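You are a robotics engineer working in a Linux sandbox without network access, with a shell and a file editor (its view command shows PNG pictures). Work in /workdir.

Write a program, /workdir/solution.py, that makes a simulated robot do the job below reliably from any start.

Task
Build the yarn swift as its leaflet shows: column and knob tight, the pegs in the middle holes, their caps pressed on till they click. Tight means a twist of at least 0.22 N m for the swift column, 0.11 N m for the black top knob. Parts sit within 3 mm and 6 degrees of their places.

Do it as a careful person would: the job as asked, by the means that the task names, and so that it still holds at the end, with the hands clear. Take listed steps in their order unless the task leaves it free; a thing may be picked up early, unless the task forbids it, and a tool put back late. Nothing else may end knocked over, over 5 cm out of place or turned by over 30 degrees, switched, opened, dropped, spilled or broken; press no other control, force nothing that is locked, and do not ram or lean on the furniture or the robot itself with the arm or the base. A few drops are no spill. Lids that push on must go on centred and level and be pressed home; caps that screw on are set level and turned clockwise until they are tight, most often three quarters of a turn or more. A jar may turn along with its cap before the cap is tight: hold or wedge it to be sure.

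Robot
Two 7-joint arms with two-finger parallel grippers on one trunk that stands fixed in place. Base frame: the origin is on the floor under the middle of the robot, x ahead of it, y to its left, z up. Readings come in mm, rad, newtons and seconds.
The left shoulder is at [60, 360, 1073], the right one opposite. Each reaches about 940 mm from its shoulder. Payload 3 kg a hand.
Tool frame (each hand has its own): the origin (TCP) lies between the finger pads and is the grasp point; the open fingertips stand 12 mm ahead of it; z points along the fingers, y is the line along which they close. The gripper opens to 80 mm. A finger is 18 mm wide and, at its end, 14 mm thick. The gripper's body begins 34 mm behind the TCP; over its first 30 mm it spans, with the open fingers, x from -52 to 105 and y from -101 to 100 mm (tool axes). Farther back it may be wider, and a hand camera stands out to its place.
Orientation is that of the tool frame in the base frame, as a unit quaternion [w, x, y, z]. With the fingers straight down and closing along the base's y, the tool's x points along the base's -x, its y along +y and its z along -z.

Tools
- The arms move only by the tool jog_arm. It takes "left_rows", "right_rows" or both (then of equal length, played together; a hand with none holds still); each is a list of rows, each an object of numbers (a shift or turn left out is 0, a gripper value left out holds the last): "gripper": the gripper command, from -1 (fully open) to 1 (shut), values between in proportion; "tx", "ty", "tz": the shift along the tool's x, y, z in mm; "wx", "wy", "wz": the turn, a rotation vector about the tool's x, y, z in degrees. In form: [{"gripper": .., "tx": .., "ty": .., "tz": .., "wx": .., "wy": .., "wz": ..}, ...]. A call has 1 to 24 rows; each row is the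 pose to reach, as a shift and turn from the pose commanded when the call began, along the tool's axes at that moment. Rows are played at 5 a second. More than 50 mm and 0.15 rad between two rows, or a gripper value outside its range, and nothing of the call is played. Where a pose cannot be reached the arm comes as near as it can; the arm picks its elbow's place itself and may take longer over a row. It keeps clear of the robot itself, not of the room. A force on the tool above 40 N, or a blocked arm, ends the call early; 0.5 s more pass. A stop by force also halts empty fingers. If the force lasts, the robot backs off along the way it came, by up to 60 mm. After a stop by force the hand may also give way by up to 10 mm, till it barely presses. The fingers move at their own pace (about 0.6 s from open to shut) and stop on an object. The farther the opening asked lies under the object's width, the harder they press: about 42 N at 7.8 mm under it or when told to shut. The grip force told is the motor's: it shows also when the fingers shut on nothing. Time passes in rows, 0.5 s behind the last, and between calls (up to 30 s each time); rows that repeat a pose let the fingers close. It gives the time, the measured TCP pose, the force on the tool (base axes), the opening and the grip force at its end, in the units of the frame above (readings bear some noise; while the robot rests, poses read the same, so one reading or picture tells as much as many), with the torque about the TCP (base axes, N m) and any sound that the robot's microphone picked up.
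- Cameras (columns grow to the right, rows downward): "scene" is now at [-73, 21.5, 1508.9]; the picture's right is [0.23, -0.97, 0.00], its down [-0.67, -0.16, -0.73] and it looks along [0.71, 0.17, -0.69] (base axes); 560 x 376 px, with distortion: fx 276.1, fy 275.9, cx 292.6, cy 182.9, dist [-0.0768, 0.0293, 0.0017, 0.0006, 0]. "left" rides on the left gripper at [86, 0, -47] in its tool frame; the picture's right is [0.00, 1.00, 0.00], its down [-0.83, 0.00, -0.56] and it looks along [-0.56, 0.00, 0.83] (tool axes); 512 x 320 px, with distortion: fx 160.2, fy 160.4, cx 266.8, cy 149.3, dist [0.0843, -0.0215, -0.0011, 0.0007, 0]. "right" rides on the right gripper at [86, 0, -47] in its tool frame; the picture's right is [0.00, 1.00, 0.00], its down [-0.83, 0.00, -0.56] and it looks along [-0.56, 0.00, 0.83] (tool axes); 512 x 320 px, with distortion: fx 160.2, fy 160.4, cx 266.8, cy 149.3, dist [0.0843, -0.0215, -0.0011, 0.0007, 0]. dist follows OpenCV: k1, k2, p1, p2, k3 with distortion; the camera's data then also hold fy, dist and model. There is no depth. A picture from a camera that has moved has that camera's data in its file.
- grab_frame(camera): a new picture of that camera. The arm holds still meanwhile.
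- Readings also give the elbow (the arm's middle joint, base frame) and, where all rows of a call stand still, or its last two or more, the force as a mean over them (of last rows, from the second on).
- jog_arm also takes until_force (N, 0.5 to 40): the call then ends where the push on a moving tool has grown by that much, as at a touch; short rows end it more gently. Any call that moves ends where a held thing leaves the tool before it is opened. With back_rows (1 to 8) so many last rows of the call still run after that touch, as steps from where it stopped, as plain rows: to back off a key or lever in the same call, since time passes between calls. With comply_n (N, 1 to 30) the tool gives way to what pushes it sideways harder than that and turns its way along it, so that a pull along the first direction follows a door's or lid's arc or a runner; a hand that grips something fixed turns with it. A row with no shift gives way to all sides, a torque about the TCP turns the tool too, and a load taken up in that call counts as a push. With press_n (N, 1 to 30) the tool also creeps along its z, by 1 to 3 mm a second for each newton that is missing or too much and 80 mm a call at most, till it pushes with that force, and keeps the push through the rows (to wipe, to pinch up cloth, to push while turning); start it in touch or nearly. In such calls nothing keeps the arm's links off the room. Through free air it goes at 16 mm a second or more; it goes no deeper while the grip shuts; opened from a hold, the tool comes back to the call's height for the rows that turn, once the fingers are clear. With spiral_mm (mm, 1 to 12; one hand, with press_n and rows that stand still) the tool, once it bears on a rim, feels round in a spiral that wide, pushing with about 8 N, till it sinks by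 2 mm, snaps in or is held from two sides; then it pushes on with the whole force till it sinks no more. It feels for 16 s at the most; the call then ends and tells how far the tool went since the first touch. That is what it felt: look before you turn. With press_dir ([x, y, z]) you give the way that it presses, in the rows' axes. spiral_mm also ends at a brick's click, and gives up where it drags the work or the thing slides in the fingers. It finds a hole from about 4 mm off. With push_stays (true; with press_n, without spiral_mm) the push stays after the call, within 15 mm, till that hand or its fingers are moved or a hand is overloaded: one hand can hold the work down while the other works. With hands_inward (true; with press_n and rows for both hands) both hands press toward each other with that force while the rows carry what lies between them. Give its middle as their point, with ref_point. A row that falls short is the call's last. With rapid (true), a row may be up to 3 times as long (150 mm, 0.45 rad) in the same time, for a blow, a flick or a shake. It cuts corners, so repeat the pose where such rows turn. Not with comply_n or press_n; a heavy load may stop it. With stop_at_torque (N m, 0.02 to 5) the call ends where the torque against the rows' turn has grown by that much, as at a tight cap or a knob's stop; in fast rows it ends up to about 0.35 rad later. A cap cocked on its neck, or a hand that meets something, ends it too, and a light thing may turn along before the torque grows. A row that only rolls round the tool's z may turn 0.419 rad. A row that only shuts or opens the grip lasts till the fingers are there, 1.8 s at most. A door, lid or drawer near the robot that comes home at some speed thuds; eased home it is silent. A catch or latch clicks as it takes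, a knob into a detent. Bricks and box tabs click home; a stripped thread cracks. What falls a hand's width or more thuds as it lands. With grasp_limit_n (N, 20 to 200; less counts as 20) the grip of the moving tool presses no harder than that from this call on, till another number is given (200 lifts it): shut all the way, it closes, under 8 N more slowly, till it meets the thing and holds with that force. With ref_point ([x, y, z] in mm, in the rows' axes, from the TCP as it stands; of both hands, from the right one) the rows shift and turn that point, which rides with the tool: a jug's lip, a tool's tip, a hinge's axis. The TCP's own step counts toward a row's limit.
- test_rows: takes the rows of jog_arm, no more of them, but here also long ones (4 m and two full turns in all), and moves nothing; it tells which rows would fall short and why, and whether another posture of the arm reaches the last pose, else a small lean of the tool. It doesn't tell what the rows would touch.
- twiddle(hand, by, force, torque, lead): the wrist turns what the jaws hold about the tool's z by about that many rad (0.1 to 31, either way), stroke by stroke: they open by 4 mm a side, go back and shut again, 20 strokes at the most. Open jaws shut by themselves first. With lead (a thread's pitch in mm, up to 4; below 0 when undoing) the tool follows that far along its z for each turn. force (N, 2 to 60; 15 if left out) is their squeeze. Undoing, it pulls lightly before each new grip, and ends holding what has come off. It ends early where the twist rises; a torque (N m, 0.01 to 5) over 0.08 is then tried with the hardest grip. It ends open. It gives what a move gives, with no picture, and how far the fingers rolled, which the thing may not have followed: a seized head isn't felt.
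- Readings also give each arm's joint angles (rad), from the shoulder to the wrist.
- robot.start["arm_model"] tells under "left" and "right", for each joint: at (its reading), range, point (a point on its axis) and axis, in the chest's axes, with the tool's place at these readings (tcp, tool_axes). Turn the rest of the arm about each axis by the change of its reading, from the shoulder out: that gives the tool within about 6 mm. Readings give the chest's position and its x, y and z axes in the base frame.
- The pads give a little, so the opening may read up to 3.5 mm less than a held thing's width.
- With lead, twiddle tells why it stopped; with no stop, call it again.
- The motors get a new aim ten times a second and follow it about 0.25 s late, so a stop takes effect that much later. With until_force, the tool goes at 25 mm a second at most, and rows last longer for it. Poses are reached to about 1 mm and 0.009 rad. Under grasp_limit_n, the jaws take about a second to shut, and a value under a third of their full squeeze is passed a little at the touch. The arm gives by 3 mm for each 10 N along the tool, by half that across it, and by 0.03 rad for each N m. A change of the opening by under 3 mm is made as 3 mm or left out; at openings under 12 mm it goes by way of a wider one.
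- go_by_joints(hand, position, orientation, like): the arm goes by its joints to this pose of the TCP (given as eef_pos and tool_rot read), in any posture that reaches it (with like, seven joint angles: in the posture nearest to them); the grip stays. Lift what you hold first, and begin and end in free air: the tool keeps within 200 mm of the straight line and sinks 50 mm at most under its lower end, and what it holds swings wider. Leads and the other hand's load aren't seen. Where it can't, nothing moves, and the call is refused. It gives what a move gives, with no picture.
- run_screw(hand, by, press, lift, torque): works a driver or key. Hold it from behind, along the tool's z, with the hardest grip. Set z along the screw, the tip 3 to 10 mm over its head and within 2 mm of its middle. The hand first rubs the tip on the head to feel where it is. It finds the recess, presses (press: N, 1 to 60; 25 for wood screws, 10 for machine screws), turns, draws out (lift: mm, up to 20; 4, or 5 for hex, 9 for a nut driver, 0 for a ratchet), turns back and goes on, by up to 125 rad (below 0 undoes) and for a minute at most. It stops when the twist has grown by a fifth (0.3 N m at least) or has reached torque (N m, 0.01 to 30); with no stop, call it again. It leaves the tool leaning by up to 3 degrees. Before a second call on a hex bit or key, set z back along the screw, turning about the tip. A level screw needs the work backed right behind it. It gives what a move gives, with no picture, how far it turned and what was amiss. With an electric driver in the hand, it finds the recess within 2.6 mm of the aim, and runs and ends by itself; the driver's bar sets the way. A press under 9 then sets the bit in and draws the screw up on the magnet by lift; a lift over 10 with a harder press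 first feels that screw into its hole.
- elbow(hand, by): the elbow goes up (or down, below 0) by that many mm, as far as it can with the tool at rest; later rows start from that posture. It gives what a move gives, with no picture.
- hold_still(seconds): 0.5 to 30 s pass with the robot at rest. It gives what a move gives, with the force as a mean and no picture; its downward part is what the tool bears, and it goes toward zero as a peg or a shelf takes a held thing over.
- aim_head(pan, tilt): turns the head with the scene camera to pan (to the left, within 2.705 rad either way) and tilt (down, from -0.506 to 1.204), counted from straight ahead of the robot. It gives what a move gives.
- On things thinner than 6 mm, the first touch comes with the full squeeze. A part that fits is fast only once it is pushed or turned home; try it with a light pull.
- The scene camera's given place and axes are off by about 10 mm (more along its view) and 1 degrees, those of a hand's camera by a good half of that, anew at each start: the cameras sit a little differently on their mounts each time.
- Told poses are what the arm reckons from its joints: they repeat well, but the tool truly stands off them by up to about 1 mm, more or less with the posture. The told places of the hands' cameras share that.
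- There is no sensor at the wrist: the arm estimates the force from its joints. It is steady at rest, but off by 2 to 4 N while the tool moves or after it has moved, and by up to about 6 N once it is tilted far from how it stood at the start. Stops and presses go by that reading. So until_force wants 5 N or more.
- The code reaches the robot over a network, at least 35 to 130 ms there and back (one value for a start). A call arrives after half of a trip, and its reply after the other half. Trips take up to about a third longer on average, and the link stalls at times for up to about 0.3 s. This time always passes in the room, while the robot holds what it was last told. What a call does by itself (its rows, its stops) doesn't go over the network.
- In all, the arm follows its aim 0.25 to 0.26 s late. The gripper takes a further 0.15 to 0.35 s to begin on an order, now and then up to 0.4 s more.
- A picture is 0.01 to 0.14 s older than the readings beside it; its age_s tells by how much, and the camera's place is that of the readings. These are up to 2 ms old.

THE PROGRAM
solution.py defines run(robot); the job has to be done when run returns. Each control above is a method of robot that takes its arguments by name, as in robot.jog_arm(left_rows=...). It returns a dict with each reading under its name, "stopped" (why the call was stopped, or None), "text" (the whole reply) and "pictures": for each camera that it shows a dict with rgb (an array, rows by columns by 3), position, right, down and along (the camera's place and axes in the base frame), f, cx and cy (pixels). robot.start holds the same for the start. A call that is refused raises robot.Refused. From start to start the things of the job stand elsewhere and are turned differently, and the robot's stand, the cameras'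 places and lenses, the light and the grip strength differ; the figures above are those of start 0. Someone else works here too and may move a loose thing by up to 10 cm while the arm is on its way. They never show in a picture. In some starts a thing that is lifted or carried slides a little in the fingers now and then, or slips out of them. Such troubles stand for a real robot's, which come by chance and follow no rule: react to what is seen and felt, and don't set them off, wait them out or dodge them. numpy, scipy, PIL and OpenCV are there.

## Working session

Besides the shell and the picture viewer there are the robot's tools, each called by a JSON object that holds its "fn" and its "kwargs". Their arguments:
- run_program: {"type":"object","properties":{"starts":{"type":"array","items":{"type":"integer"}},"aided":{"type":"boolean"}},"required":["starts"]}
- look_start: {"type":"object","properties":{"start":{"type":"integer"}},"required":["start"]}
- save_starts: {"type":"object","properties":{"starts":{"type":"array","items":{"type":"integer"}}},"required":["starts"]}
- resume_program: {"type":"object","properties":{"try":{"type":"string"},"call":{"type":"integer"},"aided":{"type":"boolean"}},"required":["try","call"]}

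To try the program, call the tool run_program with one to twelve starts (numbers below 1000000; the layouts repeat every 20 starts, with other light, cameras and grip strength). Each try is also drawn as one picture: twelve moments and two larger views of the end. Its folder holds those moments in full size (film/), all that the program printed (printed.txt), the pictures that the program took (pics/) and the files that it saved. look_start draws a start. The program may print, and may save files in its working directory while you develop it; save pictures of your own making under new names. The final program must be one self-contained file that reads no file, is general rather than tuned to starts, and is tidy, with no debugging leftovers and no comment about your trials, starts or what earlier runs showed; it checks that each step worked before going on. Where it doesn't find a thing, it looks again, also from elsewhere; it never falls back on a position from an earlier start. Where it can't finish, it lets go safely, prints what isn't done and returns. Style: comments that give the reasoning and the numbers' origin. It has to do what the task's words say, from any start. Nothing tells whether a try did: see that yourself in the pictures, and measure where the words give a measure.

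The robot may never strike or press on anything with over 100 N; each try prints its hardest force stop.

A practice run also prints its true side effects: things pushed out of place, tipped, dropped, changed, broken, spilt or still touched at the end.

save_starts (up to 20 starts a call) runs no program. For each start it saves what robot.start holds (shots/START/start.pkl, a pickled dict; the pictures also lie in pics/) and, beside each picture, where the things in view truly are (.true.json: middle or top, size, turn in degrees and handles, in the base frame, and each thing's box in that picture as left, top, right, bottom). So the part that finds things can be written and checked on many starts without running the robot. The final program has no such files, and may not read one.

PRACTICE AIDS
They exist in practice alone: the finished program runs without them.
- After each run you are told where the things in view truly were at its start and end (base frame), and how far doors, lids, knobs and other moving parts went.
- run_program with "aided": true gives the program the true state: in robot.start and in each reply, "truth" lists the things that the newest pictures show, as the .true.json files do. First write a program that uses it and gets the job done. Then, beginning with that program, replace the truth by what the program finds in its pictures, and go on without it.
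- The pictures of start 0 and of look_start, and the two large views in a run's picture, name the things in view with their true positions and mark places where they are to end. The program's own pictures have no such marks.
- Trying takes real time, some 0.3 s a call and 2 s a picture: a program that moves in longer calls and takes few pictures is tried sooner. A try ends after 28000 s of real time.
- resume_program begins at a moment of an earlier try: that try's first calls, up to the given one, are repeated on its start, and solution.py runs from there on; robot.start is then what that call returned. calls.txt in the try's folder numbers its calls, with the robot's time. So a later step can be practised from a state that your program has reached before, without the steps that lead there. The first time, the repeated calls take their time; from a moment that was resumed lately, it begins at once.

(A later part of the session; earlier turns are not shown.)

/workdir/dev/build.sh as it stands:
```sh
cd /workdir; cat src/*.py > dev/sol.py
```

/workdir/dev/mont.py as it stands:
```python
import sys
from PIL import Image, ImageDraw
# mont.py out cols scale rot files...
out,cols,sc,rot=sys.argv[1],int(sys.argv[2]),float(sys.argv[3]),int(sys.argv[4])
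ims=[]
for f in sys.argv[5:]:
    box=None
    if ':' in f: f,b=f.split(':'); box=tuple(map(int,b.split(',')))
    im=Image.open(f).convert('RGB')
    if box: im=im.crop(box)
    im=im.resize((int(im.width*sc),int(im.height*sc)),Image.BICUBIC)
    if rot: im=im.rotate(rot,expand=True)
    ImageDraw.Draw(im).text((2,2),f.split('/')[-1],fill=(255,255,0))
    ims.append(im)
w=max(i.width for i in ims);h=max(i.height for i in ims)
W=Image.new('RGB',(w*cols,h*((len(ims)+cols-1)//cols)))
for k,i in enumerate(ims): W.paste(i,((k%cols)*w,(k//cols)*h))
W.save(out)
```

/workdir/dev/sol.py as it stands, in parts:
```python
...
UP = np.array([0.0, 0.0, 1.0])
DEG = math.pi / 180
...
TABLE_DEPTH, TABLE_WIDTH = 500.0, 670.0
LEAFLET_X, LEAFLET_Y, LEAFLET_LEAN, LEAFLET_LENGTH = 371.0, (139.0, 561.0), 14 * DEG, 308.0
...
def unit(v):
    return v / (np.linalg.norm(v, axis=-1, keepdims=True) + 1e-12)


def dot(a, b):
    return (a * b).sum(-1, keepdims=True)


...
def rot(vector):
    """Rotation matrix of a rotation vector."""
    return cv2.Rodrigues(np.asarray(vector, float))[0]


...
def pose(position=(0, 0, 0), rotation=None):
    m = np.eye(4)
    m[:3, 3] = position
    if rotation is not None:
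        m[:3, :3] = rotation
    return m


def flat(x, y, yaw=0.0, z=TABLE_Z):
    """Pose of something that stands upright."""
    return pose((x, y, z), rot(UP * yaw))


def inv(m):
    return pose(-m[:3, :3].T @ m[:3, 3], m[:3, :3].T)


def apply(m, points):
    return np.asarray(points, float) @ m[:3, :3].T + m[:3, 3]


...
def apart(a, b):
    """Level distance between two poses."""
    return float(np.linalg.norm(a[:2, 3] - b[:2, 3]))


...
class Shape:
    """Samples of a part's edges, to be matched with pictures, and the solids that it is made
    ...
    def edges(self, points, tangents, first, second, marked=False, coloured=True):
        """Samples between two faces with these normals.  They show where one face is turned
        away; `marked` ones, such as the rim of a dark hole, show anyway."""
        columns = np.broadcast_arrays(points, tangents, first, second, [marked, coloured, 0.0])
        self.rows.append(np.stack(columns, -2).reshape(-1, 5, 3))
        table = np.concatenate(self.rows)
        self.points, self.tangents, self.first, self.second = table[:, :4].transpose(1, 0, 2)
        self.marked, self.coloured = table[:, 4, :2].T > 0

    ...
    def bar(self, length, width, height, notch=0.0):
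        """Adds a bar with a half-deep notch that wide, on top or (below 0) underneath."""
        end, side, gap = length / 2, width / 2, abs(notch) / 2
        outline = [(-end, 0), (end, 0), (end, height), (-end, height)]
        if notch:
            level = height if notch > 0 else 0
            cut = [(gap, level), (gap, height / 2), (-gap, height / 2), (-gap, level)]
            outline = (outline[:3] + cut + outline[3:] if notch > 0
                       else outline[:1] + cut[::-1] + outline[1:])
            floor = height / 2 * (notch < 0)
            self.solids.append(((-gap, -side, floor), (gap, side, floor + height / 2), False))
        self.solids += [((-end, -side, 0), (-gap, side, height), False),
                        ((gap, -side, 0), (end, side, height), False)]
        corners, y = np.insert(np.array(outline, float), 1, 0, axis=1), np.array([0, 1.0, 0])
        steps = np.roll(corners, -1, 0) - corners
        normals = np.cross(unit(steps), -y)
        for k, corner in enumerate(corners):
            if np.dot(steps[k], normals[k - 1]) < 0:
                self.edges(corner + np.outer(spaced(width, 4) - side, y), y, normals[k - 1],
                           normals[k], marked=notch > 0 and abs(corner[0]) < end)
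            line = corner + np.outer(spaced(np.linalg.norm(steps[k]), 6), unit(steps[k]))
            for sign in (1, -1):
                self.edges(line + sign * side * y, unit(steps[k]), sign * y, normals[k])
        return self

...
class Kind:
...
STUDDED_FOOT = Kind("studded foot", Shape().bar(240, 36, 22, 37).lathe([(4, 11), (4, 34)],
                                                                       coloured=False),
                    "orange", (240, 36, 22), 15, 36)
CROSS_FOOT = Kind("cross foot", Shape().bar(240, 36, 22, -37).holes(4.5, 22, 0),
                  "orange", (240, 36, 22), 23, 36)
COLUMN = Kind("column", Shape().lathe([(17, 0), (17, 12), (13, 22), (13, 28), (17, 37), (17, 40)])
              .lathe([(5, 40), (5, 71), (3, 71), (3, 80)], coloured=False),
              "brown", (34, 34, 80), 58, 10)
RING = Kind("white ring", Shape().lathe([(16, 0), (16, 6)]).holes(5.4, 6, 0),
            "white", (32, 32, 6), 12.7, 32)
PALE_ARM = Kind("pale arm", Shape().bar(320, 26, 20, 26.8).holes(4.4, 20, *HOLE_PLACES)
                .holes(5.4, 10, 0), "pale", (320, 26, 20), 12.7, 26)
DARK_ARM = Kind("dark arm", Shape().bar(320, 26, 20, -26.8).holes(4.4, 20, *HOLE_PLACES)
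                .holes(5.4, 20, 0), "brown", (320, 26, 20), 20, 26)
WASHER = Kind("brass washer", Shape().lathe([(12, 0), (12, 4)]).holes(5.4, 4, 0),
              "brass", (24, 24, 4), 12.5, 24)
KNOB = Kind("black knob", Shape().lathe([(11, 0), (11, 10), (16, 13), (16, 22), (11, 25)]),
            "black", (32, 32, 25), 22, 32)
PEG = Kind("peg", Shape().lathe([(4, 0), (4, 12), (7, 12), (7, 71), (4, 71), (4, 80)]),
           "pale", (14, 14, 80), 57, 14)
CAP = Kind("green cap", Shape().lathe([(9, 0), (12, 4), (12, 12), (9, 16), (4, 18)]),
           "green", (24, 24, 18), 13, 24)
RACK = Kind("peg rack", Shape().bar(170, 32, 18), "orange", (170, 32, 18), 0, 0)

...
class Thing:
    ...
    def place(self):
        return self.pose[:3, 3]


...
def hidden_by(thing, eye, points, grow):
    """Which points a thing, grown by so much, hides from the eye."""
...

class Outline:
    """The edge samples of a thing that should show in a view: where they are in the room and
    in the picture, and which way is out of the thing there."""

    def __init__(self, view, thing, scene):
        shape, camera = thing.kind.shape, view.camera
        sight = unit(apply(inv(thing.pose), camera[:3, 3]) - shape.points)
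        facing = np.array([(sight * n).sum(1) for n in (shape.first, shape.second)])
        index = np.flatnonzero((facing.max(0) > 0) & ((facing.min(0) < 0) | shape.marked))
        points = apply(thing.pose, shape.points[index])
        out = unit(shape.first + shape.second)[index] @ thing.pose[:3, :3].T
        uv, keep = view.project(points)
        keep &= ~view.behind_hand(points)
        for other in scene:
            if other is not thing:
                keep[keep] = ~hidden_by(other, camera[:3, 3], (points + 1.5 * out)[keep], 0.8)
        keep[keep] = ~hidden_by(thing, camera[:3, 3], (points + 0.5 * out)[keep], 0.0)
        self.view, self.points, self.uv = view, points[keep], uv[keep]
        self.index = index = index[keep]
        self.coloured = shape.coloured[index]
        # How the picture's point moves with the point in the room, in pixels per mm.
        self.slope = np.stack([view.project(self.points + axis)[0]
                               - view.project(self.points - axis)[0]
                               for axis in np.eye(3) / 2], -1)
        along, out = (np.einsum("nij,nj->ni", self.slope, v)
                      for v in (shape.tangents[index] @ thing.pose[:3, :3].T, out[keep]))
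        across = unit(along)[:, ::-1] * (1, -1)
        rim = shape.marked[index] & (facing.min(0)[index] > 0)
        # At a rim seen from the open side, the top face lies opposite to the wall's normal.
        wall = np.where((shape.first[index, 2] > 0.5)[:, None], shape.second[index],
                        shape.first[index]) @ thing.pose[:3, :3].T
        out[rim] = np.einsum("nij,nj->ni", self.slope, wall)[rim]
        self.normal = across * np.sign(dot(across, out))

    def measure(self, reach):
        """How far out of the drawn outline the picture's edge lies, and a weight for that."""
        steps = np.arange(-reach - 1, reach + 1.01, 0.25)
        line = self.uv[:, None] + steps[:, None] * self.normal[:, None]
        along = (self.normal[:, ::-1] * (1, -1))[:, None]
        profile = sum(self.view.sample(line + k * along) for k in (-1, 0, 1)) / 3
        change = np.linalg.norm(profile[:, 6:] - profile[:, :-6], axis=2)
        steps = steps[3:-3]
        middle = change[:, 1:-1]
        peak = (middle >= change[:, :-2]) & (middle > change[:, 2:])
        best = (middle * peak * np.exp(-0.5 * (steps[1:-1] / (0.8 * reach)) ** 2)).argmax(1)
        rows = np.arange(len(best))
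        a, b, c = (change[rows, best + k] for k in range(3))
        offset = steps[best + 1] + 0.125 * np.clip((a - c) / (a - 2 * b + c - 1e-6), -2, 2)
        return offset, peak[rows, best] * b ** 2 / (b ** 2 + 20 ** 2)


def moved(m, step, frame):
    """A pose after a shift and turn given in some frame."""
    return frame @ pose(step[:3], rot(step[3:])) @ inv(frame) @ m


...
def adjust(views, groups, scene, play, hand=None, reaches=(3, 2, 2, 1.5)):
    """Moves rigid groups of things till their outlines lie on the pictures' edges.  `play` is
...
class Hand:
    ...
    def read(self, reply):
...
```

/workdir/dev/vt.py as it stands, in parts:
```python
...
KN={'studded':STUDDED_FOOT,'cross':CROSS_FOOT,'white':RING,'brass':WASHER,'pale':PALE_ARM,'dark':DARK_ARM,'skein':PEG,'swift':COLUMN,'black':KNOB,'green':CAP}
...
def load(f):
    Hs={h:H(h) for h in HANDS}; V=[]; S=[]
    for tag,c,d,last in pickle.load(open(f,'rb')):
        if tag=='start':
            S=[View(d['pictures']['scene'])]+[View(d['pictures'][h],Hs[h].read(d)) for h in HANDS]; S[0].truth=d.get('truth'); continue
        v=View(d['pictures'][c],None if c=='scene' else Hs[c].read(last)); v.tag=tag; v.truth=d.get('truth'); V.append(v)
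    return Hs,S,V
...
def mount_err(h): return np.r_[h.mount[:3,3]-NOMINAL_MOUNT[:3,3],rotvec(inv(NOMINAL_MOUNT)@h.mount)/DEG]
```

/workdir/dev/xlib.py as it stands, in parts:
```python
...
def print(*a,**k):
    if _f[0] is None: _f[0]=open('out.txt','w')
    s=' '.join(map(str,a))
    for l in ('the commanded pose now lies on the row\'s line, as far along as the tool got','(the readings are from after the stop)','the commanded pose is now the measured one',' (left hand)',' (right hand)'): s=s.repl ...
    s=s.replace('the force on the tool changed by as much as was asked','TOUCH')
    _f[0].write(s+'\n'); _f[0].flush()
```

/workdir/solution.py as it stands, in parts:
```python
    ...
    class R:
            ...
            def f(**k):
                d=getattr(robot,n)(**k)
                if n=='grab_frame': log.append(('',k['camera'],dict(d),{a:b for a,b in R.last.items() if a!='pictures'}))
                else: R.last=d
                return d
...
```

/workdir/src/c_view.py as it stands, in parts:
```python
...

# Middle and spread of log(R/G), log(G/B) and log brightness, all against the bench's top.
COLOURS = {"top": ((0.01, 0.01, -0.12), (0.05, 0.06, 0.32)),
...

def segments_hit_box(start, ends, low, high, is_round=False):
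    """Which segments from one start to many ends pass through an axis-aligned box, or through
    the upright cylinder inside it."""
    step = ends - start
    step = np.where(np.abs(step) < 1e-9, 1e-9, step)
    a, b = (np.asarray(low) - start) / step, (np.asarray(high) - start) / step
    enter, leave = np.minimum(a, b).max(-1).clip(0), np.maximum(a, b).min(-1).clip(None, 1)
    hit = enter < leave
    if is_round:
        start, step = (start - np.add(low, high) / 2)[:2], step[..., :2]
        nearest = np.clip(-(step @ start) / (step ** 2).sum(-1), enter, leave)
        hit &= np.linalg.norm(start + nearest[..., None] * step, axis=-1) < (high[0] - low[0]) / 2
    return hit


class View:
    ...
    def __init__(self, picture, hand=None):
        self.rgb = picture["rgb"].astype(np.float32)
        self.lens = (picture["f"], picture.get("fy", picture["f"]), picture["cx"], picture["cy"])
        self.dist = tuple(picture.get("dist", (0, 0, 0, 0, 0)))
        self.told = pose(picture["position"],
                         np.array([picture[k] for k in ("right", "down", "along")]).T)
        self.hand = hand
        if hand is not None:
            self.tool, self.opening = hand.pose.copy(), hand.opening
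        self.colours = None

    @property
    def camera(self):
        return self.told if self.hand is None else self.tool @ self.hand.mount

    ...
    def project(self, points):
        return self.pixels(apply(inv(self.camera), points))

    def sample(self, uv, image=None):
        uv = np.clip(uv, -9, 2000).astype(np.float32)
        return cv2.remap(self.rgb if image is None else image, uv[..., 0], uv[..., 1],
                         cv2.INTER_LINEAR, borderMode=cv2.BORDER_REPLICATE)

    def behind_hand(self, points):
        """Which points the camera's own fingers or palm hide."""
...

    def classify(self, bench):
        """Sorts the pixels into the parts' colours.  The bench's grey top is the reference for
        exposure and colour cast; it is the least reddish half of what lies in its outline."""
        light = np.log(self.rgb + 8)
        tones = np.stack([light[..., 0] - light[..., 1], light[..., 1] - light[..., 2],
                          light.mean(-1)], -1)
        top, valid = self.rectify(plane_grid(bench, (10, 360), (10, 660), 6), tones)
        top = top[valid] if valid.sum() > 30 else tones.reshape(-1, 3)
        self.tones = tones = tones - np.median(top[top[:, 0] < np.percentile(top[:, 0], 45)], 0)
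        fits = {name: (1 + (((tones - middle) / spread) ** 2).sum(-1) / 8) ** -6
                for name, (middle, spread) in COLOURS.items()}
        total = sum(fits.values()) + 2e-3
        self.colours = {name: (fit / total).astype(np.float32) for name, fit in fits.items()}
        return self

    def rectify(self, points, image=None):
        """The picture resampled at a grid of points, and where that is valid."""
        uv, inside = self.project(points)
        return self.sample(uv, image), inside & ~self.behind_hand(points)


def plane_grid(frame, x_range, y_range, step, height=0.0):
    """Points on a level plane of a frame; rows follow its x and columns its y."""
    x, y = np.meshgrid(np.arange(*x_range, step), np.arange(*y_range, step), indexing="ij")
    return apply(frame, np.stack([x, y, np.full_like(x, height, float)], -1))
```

View /workdir/view/a.png

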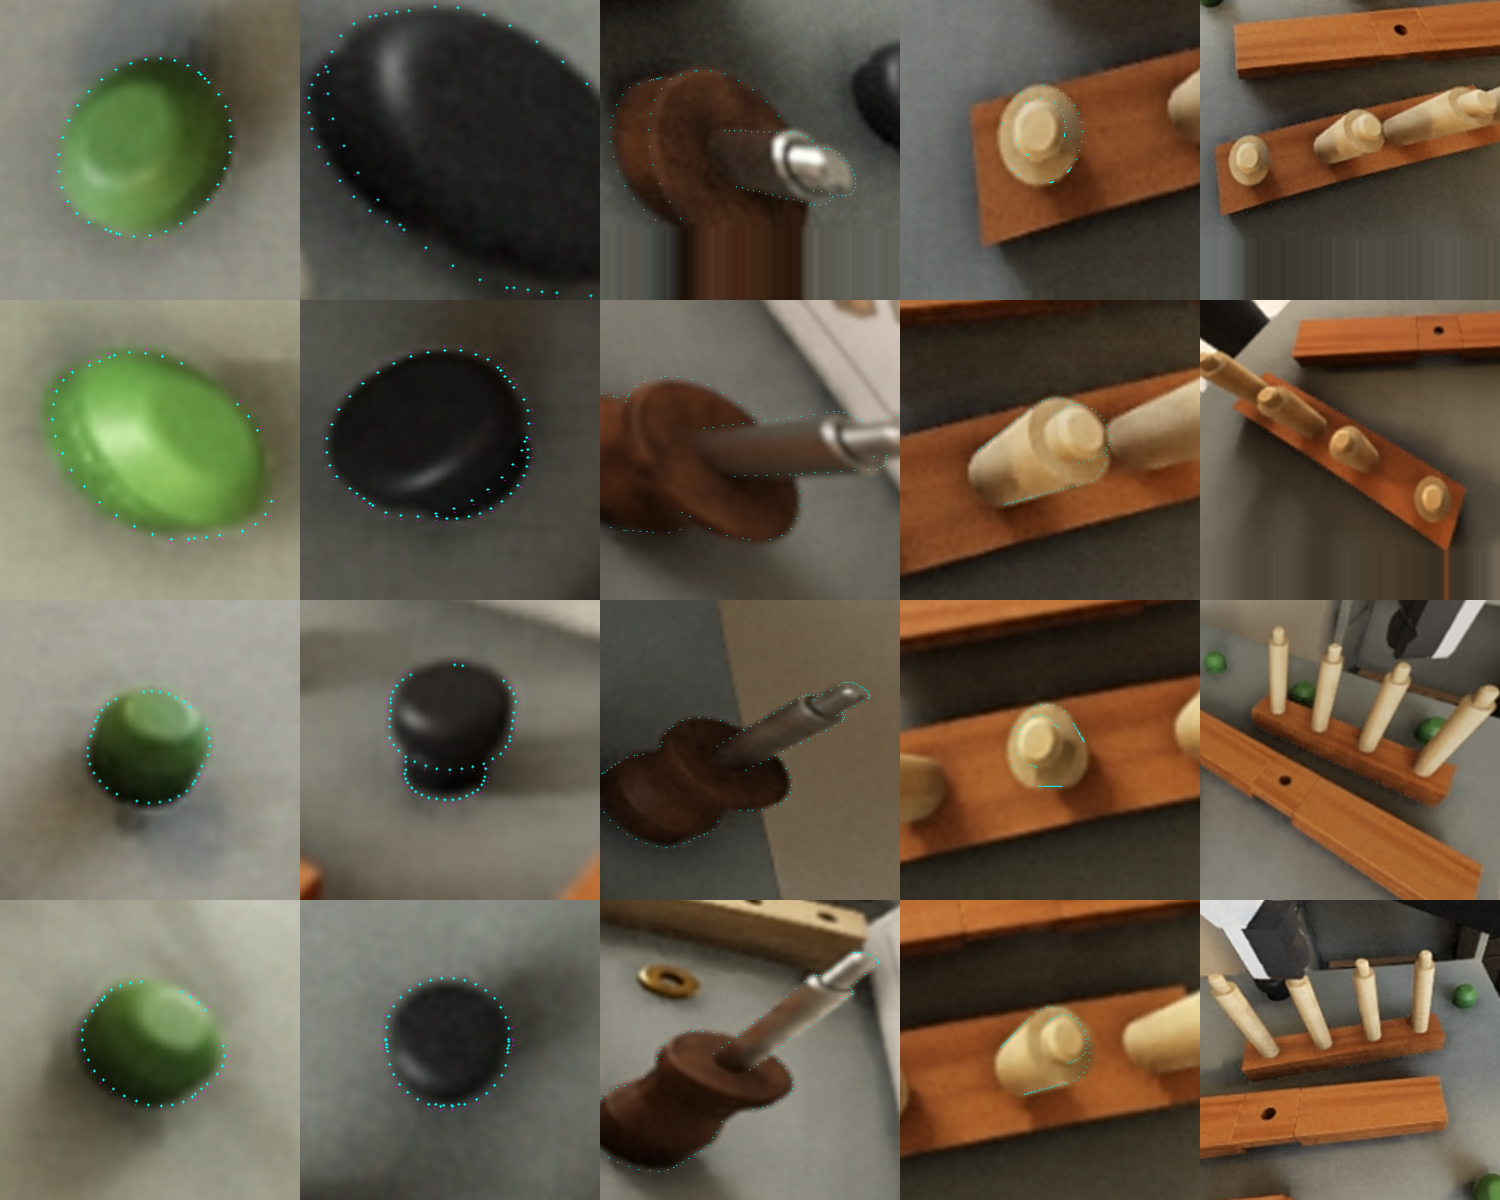

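```bash
cd /workdir && python - <<'E'
p='/workdir/src/b_parts.py'; s=open(p).read()
s=s.replace('''        columns = np.broadcast_arrays(points,''','''        # Corners are rounded off, and at the bottom they also fade into the part's shadow.
        bevel = -0.35 if marked else np.where(points[..., 2:] == 0, 0.8, 0.2)
        points = points - bevel * unit(first + second)
        columns = np.broadcast_arrays(points,''')
s=s.replace("normals[k], marked=notch > 0 and abs(corner[0]) < end)","normals[k])")
s=s.replace("[(9, 0), (12, 4), (12, 12), (9, 16), (4, 18)]","[(11, 0), (12, 3), (12, 12), (9.5, 16), (6.5, 18)]")
s=s.replace("[(11, 0), (11, 10), (16, 13), (16, 22), (11, 25)]","[(11.4, 0), (11.4, 10), (15.8, 14), (15.8, 22), (11, 25)]")
s=s.replace("(7, 71), (4, 71), (4, 80)","(7, 71.7), (4, 71.7), (4, 80)")
s=s.replace('''Shape().bar(170, 32, 18), "orange", (170, 32, 18), 0, 0)''','''Shape().bar(168, 30, 18), "orange", (168, 30, 18), 0, 0)
LEAFLET = Kind("leaflet", Shape().bar(6, 422, 308), "white", (6, 422, 308), 0, 0)''')
open(p,'w').write(s)

p='/workdir/src/c_view.py'; s=open(p).read()
a=s.index("# Middle and spread"); b=s.index("def segments_hit_box")
s=s[:a]+'''# Spread, and then usual values, of log(R/G), log(G/B) and log brightness, all against the
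# bench's grey top.  Pale wood looks different in the shade, and brass where it glares.
COLOURS = {"white": ((0.04, 0.05, 0.18), (0.02, -0.01, 0.55)),
           "pale": ((0.05, 0.07, 0.25), (0.12, 0.21, 0.3), (0.26, 0.39, -0.6)),
           "orange": ((0.09, 0.11, 0.3), (0.46, 0.49, -0.25)),
           "brown": ((0.09, 0.09, 0.35), (0.4, 0.26, -0.85)),
           "brass": ((0.08, 0.16, 0.4), (0.27, 0.78, -0.35), (0.12, 0.45, 0.3)),
           "black": ((0.06, 0.08, 0.3), (0.02, 0.0, -1.4)),
           "green": ((0.1, 0.13, 0.45), (-0.33, 0.52, -0.55))}


'''+s[b:]
a=s.index("    def classify"); b=s.index("    def rectify")
s=s[:a]+'''    def balance(self, bench):
        """Takes the bench's grey top as the reference for exposure and colour cast: that is the
        less reddish half of what shows within its outline."""
        light = np.log(self.rgb + 8)
        tones = np.stack([light[..., 0] - light[..., 1], light[..., 1] - light[..., 2],
                          light.mean(-1)], -1)
        top, valid = self.rectify(plane_grid(bench, (10, 360), (10, 660), 6), tones)
        top = top[valid] if valid.sum() > 30 else tones.reshape(-1, 3)
        self.tones = tones - np.median(top[top[:, 0] < np.percentile(top[:, 0], 45)], 0)
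        return self

    def likeness(self, colour):
        """How well each pixel fits a colour: 1 within one spread of it, 0 from five on."""
        if colour not in self.colours:
            spread, *middles = np.array(COLOURS[colour], np.float32)
            off = np.min([np.linalg.norm((self.tones - m) / spread, axis=-1) for m in middles], 0)
            self.colours[colour] = np.clip((5 - off) / 4, 0, 1)
        return self.colours[colour]

'''+s[b:]
s=s.replace("        self.colours = None\n","        self.tones, self.colours = None, {}\n")
open(p,'w').write(s)

p='/workdir/src/d_fit.py'; s=open(p).read()
a=s.index("class Outline"); b=s.index("def moved")
s=s[:a]+'''class Outline:
    """The edge samples of a thing that should show in a view: where they are in the room and
    in the picture, and which way is out of the thing there."""

    def __init__(self, view, thing, scene):
        shape, eye, turn = thing.kind.shape, view.camera[:3, 3], thing.pose[:3, :3].T
        sight = unit(apply(inv(thing.pose), eye) - shape.points)
        first, second = dot(sight, shape.first)[:, 0], dot(sight, shape.second)[:, 0]
        index = np.flatnonzero(np.where(shape.marked, first > 0.25, first * second < 0))
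        points = apply(thing.pose, shape.points[index])
        out = unit(shape.first + shape.second)[index] @ turn
        uv, keep = view.project(points)
        if keep.any():
            keep &= ~view.behind_hand(points) & ~hidden_by(thing, eye, points + 1.3 * out, 0.0)
            for other in scene:
                if other is not thing and in_sight_line(other, eye, thing):
                    keep &= ~hidden_by(other, eye, points + 2.2 * out, 0.7)
        index, out = index[keep], out[keep]
        self.view, self.colour, self.points, self.uv = view, thing.kind.colour, points[keep], uv[keep]
        self.coloured, self.marked = shape.coloured[index], shape.marked[index]
        # How the picture's point moves with the point in the room, in pixels per mm.
        nearby = view.project(self.points[:, None] + np.eye(3) / 4)[0]
        self.slope = 4 * (nearby - self.uv[:, None]).transpose(0, 2, 1)
        out[self.marked] = shape.second[index][self.marked] @ turn
        along, out = (np.einsum("nij,nj->ni", self.slope, v)
                      for v in (shape.tangents[index] @ turn, out))
        across = unit(along)[:, ::-1] * (1, -1)
        self.normal = across * np.sign(dot(across, out))

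    def profiles(self, steps, image=None):
        """The picture along a short line out through each sample."""
        line = self.uv[:, None] + steps[:, None] * self.normal[:, None]
        along = (self.normal[:, ::-1] * (1, -1))[:, None]
        return sum(self.view.sample(line + k * along, image) for k in (-1, 0, 1)) / 3

    def measure(self, reach):
        """How far out of the drawn outline the picture's edge lies, and a weight for that.
        From afar the edge is where the part's colour ends; near by, it is the steepest change."""
        if reach > 3:
            steps = np.arange(-reach - 3, reach + 3.01, 0.5)
            total = np.cumsum(self.profiles(steps, self.view.likeness(self.colour)), 1)
            change = (2 * total[:, 5:-5] - total[:, :-10] - total[:, 10:]).clip(0) / 5
            steps, faint = steps[5:-5] + 0.25, 0.3
            change *= (self.coloured & ~self.marked)[:, None]
        else:
            steps = np.arange(-reach - 1, reach + 1.01, 0.25)
            profile = self.profiles(steps)
            change = np.linalg.norm(profile[:, 6:] - profile[:, :-6], axis=2)
            steps, faint = steps[3:-3], 6 + 0.12 * profile.mean((1, 2))
        middle = change[:, 1:-1]
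        peak = (middle >= change[:, :-2]) & (middle > change[:, 2:])
        best = (middle * peak * np.exp(-0.5 * (steps[1:-1] / (0.8 * reach)) ** 2)).argmax(1)
        rows = np.arange(len(best))
        a, b, c = (change[rows, best + k] for k in range(3))
        between = np.clip((a - c) / (a - 2 * b + c - 1e-6), -2, 2) * (steps[1] - steps[0]) / 2
        return steps[best + 1] + between, peak[rows, best] * b ** 2 / (b ** 2 + faint ** 2)


def support(views, thing, scene):
    """How well the pictures bear a thing out (0 to 1), and how many pixels of its outline they
    should show: edges where it ends, and its colour just inside them."""
    edges = tint = seen = 0.0
    for view in views:
        outline = Outline(view, thing, scene)
        if len(outline.uv):
            # Near views count more: they show more pixels of it.
            share = view.lens[0] / np.linalg.norm(outline.points - view.camera[:3, 3], axis=1)
            offset, weight = outline.measure(2)
            inside = outline.profiles(np.array([-1.8]), view.likeness(outline.colour))[:, 0]
            edges += share @ (weight * np.exp(-0.5 * (offset / 0.8) ** 2))
            tint += share @ np.where(outline.coloured, inside, 0.7)
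            seen += share.sum()
    return edges * tint / (seen + 1e-6) ** 2, seen


'''+s[b:]
s=s.replace('''class Outline:''','''def in_sight_line(other, eye, thing):
    """Whether one thing comes near enough to the line of sight to hide some of another."""
    centres = [apply(t.pose, UP * t.kind.size[2] / 2) - eye for t in (other, thing)]
    nearest = centres[1] * np.clip(centres[0] @ centres[1] / (centres[1] @ centres[1]), 0, 1)
    return math.dist(centres[0], nearest) < (math.hypot(*other.kind.size)
                                             + math.hypot(*thing.kind.size)) / 2


class Outline:''')
open(p,'w').write(s)
E
cat > src/f_find.py <<'E'


# ---------------------------------------------------------------------------- finding the parts

LYING_FLAT = np.array([6, 6, 0, 0, 0, 4 * DEG])   # the play of a thing on the bench
FROM_AFAR = (8, 5, 3, 2, 1.5)                     # search reaches of a fit, in pixels


def leaflet_on(bench):
    return Thing(LEAFLET, bench @ pose((LEAFLET_X + 3, sum(LEAFLET_Y) / 2, 0),
                                       rot((0, LEAFLET_LEAN, 0))))


def footprint(kind, step=6.0):
    """Points all over the ground that a part covers, in its own frame."""
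    length, width, _ = kind.size
    x, y = (np.linspace(-s / 2, s / 2, math.ceil(s / step) + 1) for s in (length, width))
    points = np.array([(a, b, 0.0) for a in x for b in y])
    if not kind.is_bar:
        points *= (width / 2 / np.maximum(np.linalg.norm(points, axis=1), width / 2))[:, None]
    return points


def overlaps(thing, other, depth=3.0):
    """Whether two things would stand in each other by more than that."""
    if abs(thing.place[2] - other.place[2]) > 30:
        return False
    points = apply(inv(other.pose) @ thing.pose, footprint(thing.kind))[:, :2]
    half = np.array(other.kind.size[:2]) / 2 - depth
    if other.kind.is_bar:
        return bool((np.abs(points) < half).all(1).any())
    return bool((np.linalg.norm(points, axis=1) < half[0]).any())


def guesses(views, bench, kind, count):
    """Places where a part's colour stands out in its size and form, once the pictures are
    flattened onto planes through that part."""
    step, start = 3.0, -30.0
    length, width, height = kind.size
    total = cover = 0.0
    for level in (8, 22, 36) if kind is COLUMN else (0.8 * height,):
        grid = plane_grid(bench, (start, TABLE_DEPTH + 10), (start, TABLE_WIDTH + 30), step, level)
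        for view in views:
            image, valid = view.rectify(grid, view.likeness(kind.colour))
            valid[valid] = ~hidden_by(leaflet_on(bench), view.camera[:3, 3], grid[valid], 2.0)
            weight = valid / dot(*[grid - view.camera[:3, 3]] * 2)[..., 0]
            total, cover = total + weight * image, cover + weight
    mean = (total / (cover + 1e-6)).astype(np.float32)
    span = math.ceil((length / 2 + 12) / step)
    x, y = np.mgrid[-span:span + 1, -span:span + 1] * step
    yaws = np.arange(0, 180, 3) * DEG if kind.is_bar else [0.0]
    scores = []
    for yaw in yaws:
        c, s = math.cos(yaw), math.sin(yaw)
        beyond = (np.maximum(np.abs(c * x + s * y) - length / 2, np.abs(c * y - s * x) - width / 2)
                  if kind.is_bar else np.hypot(x, y) - width / 2)
        inner, outer = beyond < -1, (beyond > 2) & (beyond < 11)
        scores.append(cv2.filter2D(mean, -1, inner / inner.sum() - outer / outer.sum()))
    score, yaw = np.max(scores, 0), np.take(yaws, np.argmax(scores, 0))
    score[:, int((TABLE_WIDTH + 12 - start) / step):] = 0    # the neighbour's table
    peaks = np.argwhere((score == cv2.dilate(score, np.ones((9, 9)))) & (score > 0.04))
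    peaks = sorted(map(tuple, peaks), key=lambda peak: -score[peak])[:count]
    return [Thing(kind, bench @ flat(*(start + step * np.array(p)), yaw[p], 0)) for p in peaks]


def find(views, bench, kinds, scene):
    """Looks for one part of each listed kind that stands free on the bench.  All guesses are
    fitted and compete, so that a place goes to the kind that explains it best."""
    rated = []
    for kind in dict.fromkeys(kinds):
        for thing in guesses(views, bench, kind, kinds.count(kind) + (3 if kind.is_bar else 7)):
            if not any(overlaps(thing, other, 6.0) for other in scene):
                adjust(views, [[thing]], scene, LYING_FLAT, reaches=FROM_AFAR)
                rated.append((*support(views, thing, scene), thing))
    found, wanted = [], list(kinds)
    for score, seen, thing in sorted(rated, key=lambda item: -item[0]):
        free = not any(overlaps(thing, other) for other in scene + found)
        if thing.kind in wanted and score > 0.25 and seen > 8 and free:
            wanted.remove(thing.kind)
            found.append(thing)
    return found
E
cat > dev/t_find.py <<'E'
from vt import *
import sol
C=pickle.load(open('corners.pkl','rb')); R=pickle.load(open('cal.pkl','rb')); K={k.name:k for k in [*KN.values(),RACK]}
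for s in R:
    Hs,S,V=load(f'../runs/023_start{s}/log.pkl'); T=[Thing(K[n],p) for n,p in R[s][1]]; B=C[s%20]; V=V[:-1]
    for v in V: v.balance(B)
    for n,h in Hs.items():
        t0=time.time(); W=[v for v in V if v.hand is h]; scene=[leaflet_on(B)]
        bars=[]
        for k in (STUDDED_FOOT,CROSS_FOOT,PALE_ARM,DARK_ARM):
            bars+=[g for g in guesses(W[:3],B,k,2 if k is CROSS_FOOT else 1) if not any(overlaps(g,o) for o in bars)][:1]
        adjust(W[:3],[[b] for b in bars],scene,LYING_FLAT*2,reaches=(8,5))
        adjust(W,[[b] for b in bars],scene,LYING_FLAT*2,h,reaches=(20,14,10,7,5))
        e=mount_err(h); adjust(W,[[b] for b in bars],scene,LYING_FLAT*2,h,reaches=(3,2,2))
        a=mount_err(h); m=h.mount; h.mount=R[s][0][n]; print(s,n,e-a,a-mount_err(h),'%.1fs'%(time.time()-t0)); h.mount=m
    for kinds in ([STUDDED_FOOT,CROSS_FOOT,PALE_ARM,DARK_ARM,RACK],[COLUMN,KNOB,RING,WASHER,CAP]):
        t0=time.time()
        for k in kinds:
            o=[]
            for g in guesses(V,B,k,4 if k.is_bar else 8):
                if any(overlaps(g,x,6) for x in scene): continue
                adjust(V,[[g]],scene,LYING_FLAT,reaches=FROM_AFAR); sc,seen=support(V,g,scene)
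                t=min(T,key=lambda t:apart(t.pose,g.pose)); d=apart(t.pose,g.pose)
                o.append(('*%.2f(%.1f,%d)'%(sc,d,seen) if t.kind is k and d<8 else '%.2f%s'%(sc,t.kind.name[:3] if d<15 else '')))
            print('   ',k.name,*o)
        scene+=[t for t in T if t.kind.is_bar or t.kind is PEG]; print('    %.1fs'%(time.time()-t0))
E
cd dev; bash build.sh; python t_find.py
```

```text
100 left [ 1.01  0.26  0.5  -0.14 -0.07 -0.02] [-0.26 -0.    0.25  0.   -0.03  0.13] 7.2s
100 right [-0.1  -0.15 -0.29  0.07  0.07 -0.11] [ 0.24  0.17  0.56 -0.07 -0.07  0.08] 6.8s
    studded foot 0.41cro *0.56(0.6,1073) 0.11 0.10
    cross foot *0.60(0.5,827) 0.49stu 0.09 0.09
    pale arm *0.56(1.6,965) *0.56(1.6,965) 0.22 0.17
    dark arm *0.51(1.9,605) 0.11 0.07 0.06
    peg rack 0.23 0.24 0.15 0.12dar
    16.9s
    column *0.47(0.9,696) 0.12 0.05
    black knob *0.65(0.8,263) 0.03 0.10 0.33 0.09 0.06 0.05 0.03
    white ring *0.62(0.4,337) 0.15 0.16 0.04 0.04 0.10 0.03 0.04
    brass washer *0.53(1.4,234) 0.21 0.21 0.19 0.10 0.10
    green cap *0.58(1.3,191) *0.58(0.4,180) *0.37(0.8,116) *0.36(0.3,131) 0.17
    17.4s
104 left [ 0.54  0.09  0.1  -0.06  0.01 -0.07] [ 0.22  0.06  0.13 -0.05 -0.03  0.08] 8.1s
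104 right [-1.21  0.5  -0.56  0.34 -0.06 -0.06] [ 0.51  0.25  0.84 -0.13 -0.03  0.06] 6.4s
    studded foot 0.41cro *0.54(0.2,1086) 0.12 0.10peg
    cross foot *0.60(0.7,788) 0.48stu 0.10 0.05peg
    pale arm 0.32 0.11 0.27 0.24
    dark arm *0.46(0.7,726) 0.12 0.08 0.08
    peg rack 0.22 0.14 *0.34(1.1,465) 0.24
    16.2s
    column *0.42(0.8,611) 0.15
    black knob *0.69(1.1,209) 0.10 0.10 0.11 0.19 0.11 0.07 0.08
    white ring *0.62(0.9,140) 0.40 0.37 0.16 0.06 0.09 0.53 0.50
    brass washer *0.59(0.2,123) 0.12 0.10 0.20
    green cap *0.49(0.7,133) *0.56(0.8,161) *0.63(1.7,145) *0.56(0.2,220) 0.19
    13.6s
105 left [ 0.32 -0.05 -0.4   0.03  0.05 -0.07] [ 0.05 -0.06  0.31 -0.04  0.03 -0.01] 6.7s
105 right [-0.06  0.35 -0.05 -0.02  0.02 -0.14] [ 0.64  1.06  0.17 -0.1  -0.28  0.13] 6.3s
    studded foot *0.41(1.5,1025) 0.42cro 0.08peg 0.10
    cross foot 0.35stu *0.59(0.3,779) 0.06peg 0.09
    pale arm *0.52(7.3,858) 0.06 0.08 0.19
    dark arm *0.44(3.2,615) 0.05 0.23 0.28
    peg rack 0.17 0.21 *0.35(2.0,421) 0.21
    16.4s
    column *0.44(0.1,483) 0.11 0.09
    black knob 0.14 0.06 0.11 0.05 0.12 0.05 0.07 0.06
    white ring *0.72(2.0,285) 0.12 0.10 0.11 0.12 0.09 0.08 0.06
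    brass washer *0.54(0.5,315) 0.24 0.34 0.07 0.05
    green cap *0.44(2.1,61) *0.39(0.9,152) *0.43(0.5,156) *0.44(0.9,237) 0.18
    15.9s
108 left [ 0.09  0.09  0.36  0.02 -0.02 -0.02] [ 0.28  0.6   0.27 -0.08 -0.17  0.17] 7.0s
108 right [ 0.18  0.01  0.04  0.04 -0.02  0.04] [ 0.38  0.17  0.27 -0.06 -0.   -0.03] 6.4s
    studded foot 0.43cro *0.60(0.7,969) 0.12 0.13
    cross foot *0.60(0.4,752) 0.52stu 0.12 0.12
    pale arm *0.65(1.1,827) 0.24 0.42 0.08
    dark arm *0.52(1.4,646) 0.07 0.08 0.05
    peg rack 0.20 0.25 0.15dar 0.20
    17.0s
    column 0.09 0.10
    black knob *0.64(0.9,146) 0.07 0.09 0.06 0.07 0.05 0.04
    white ring *0.73(0.5,361) 0.13 0.10 0.08 0.07 0.09 0.07 0.02
    brass washer *0.62(0.5,315) 0.35 0.28 0.07 0.17 0.08 0.06
    green cap *0.57(0.4,256) *0.55(0.5,147) *0.61(0.8,198) *0.60(1.9,176)
    14.4s
111 left [-0.05  0.25  0.07 -0.03 -0.03 -0.04] [ 0.08  0.2   0.21 -0.04 -0.01  0.01] 6.8s
111 right [ 0.11  0.22 -0.08 -0.05  0.   -0.07] [ 0.46  0.05 -0.03 -0.04 -0.06  0.1 ] 5.8s
    studded foot *0.45(0.4,741) 0.46cro 0.18 0.11
    cross foot 0.39stu *0.67(0.1,714) 0.23 0.11
    pale arm 0.28 *0.58(0.3,975) 0.10dar 0.23
    dark arm *0.50(0.3,655) 0.23 0.09 0.10
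    peg rack 0.14 0.21 0.19 *0.37(1.8,430)
    15.8s
    column 0.14 *0.32(0.9,170) 0.10
    black knob *0.69(0.4,175) 0.08 0.17 0.03 0.06 0.09 0.17 0.06
    white ring *0.73(1.0,332) 0.34 0.36 0.09 0.07 0.40 0.14 0.40
    brass washer *0.64(0.8,283) 0.15 0.23 0.20 0.18 0.19
    green cap *0.52(0.8,130) *0.56(1.2,307) *0.52(0.5,143) *0.53(0.4,101) 0.19
    14.3s
112 left [ 0.3  -0.21  0.53 -0.06  0.05 -0.06] [-0.38 -0.03  0.08  0.05  0.01  0.03] 6.5s
112 right [-0.02 -0.06 -0.15  0.04  0.04 -0.07] [ 0.31  0.09  0.4  -0.06 -0.05  0.07] 5.9s
    studded foot *0.58(0.2,1145) 0.46cro 0.25 0.11
    cross foot 0.50stu *0.66(0.2,721) 0.33 0.10
    pale arm *0.62(0.9,931) *0.62(0.9,931) 0.37 0.06
    dark arm *0.51(0.8,695) 0.11 0.05 0.05
    peg rack *0.35(1.1,412) 0.22 0.13 0.17
    15.5s
    column *0.47(0.3,462) 0.14 0.09
    black knob *0.67(0.2,285) 0.06 0.08 0.10 0.10 0.06 0.06 0.06
    white ring *0.70(0.4,275) 0.17 0.15 0.08 0.18 0.09 0.06 0.08
    brass washer *0.46(0.5,155) 0.30 0.21 0.05
    green cap *0.64(0.3,123) *0.50(0.2,115) *0.55(0.2,216) *0.53(0.5,90) 0.16
    13.7s
```

```bash
cd /workdir && python dev/mont.py view/b.png 3 1.0 0 runs/023_start1*/pics/05[0-9]_scene.png runs/023_start1*/pics/04[0-9]_scene.png 2>&1 | tail -1; ls runs/023_start1*/pics/*scene.png;  python dev/mont.py view/b.png 3 1.0 0 $(ls runs/023_start1*/pics/*scene.png | grep -v 000_)
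```

```text
FileNotFoundError: [Errno 2] No such file or directory: 'runs/023_start1*/pics/04[0-9]_scene.png'
runs/023_start100/pics/000_scene.png
runs/023_start100/pics/052_scene.png
runs/023_start104/pics/000_scene.png
runs/023_start104/pics/052_scene.png
runs/023_start105/pics/000_scene.png
runs/023_start105/pics/053_scene.png
runs/023_start108/pics/000_scene.png
runs/023_start108/pics/053_scene.png
runs/023_start111/pics/000_scene.png
runs/023_start111/pics/053_scene.png
runs/023_start112/pics/000_scene.png
runs/023_start112/pics/053_scene.png
```

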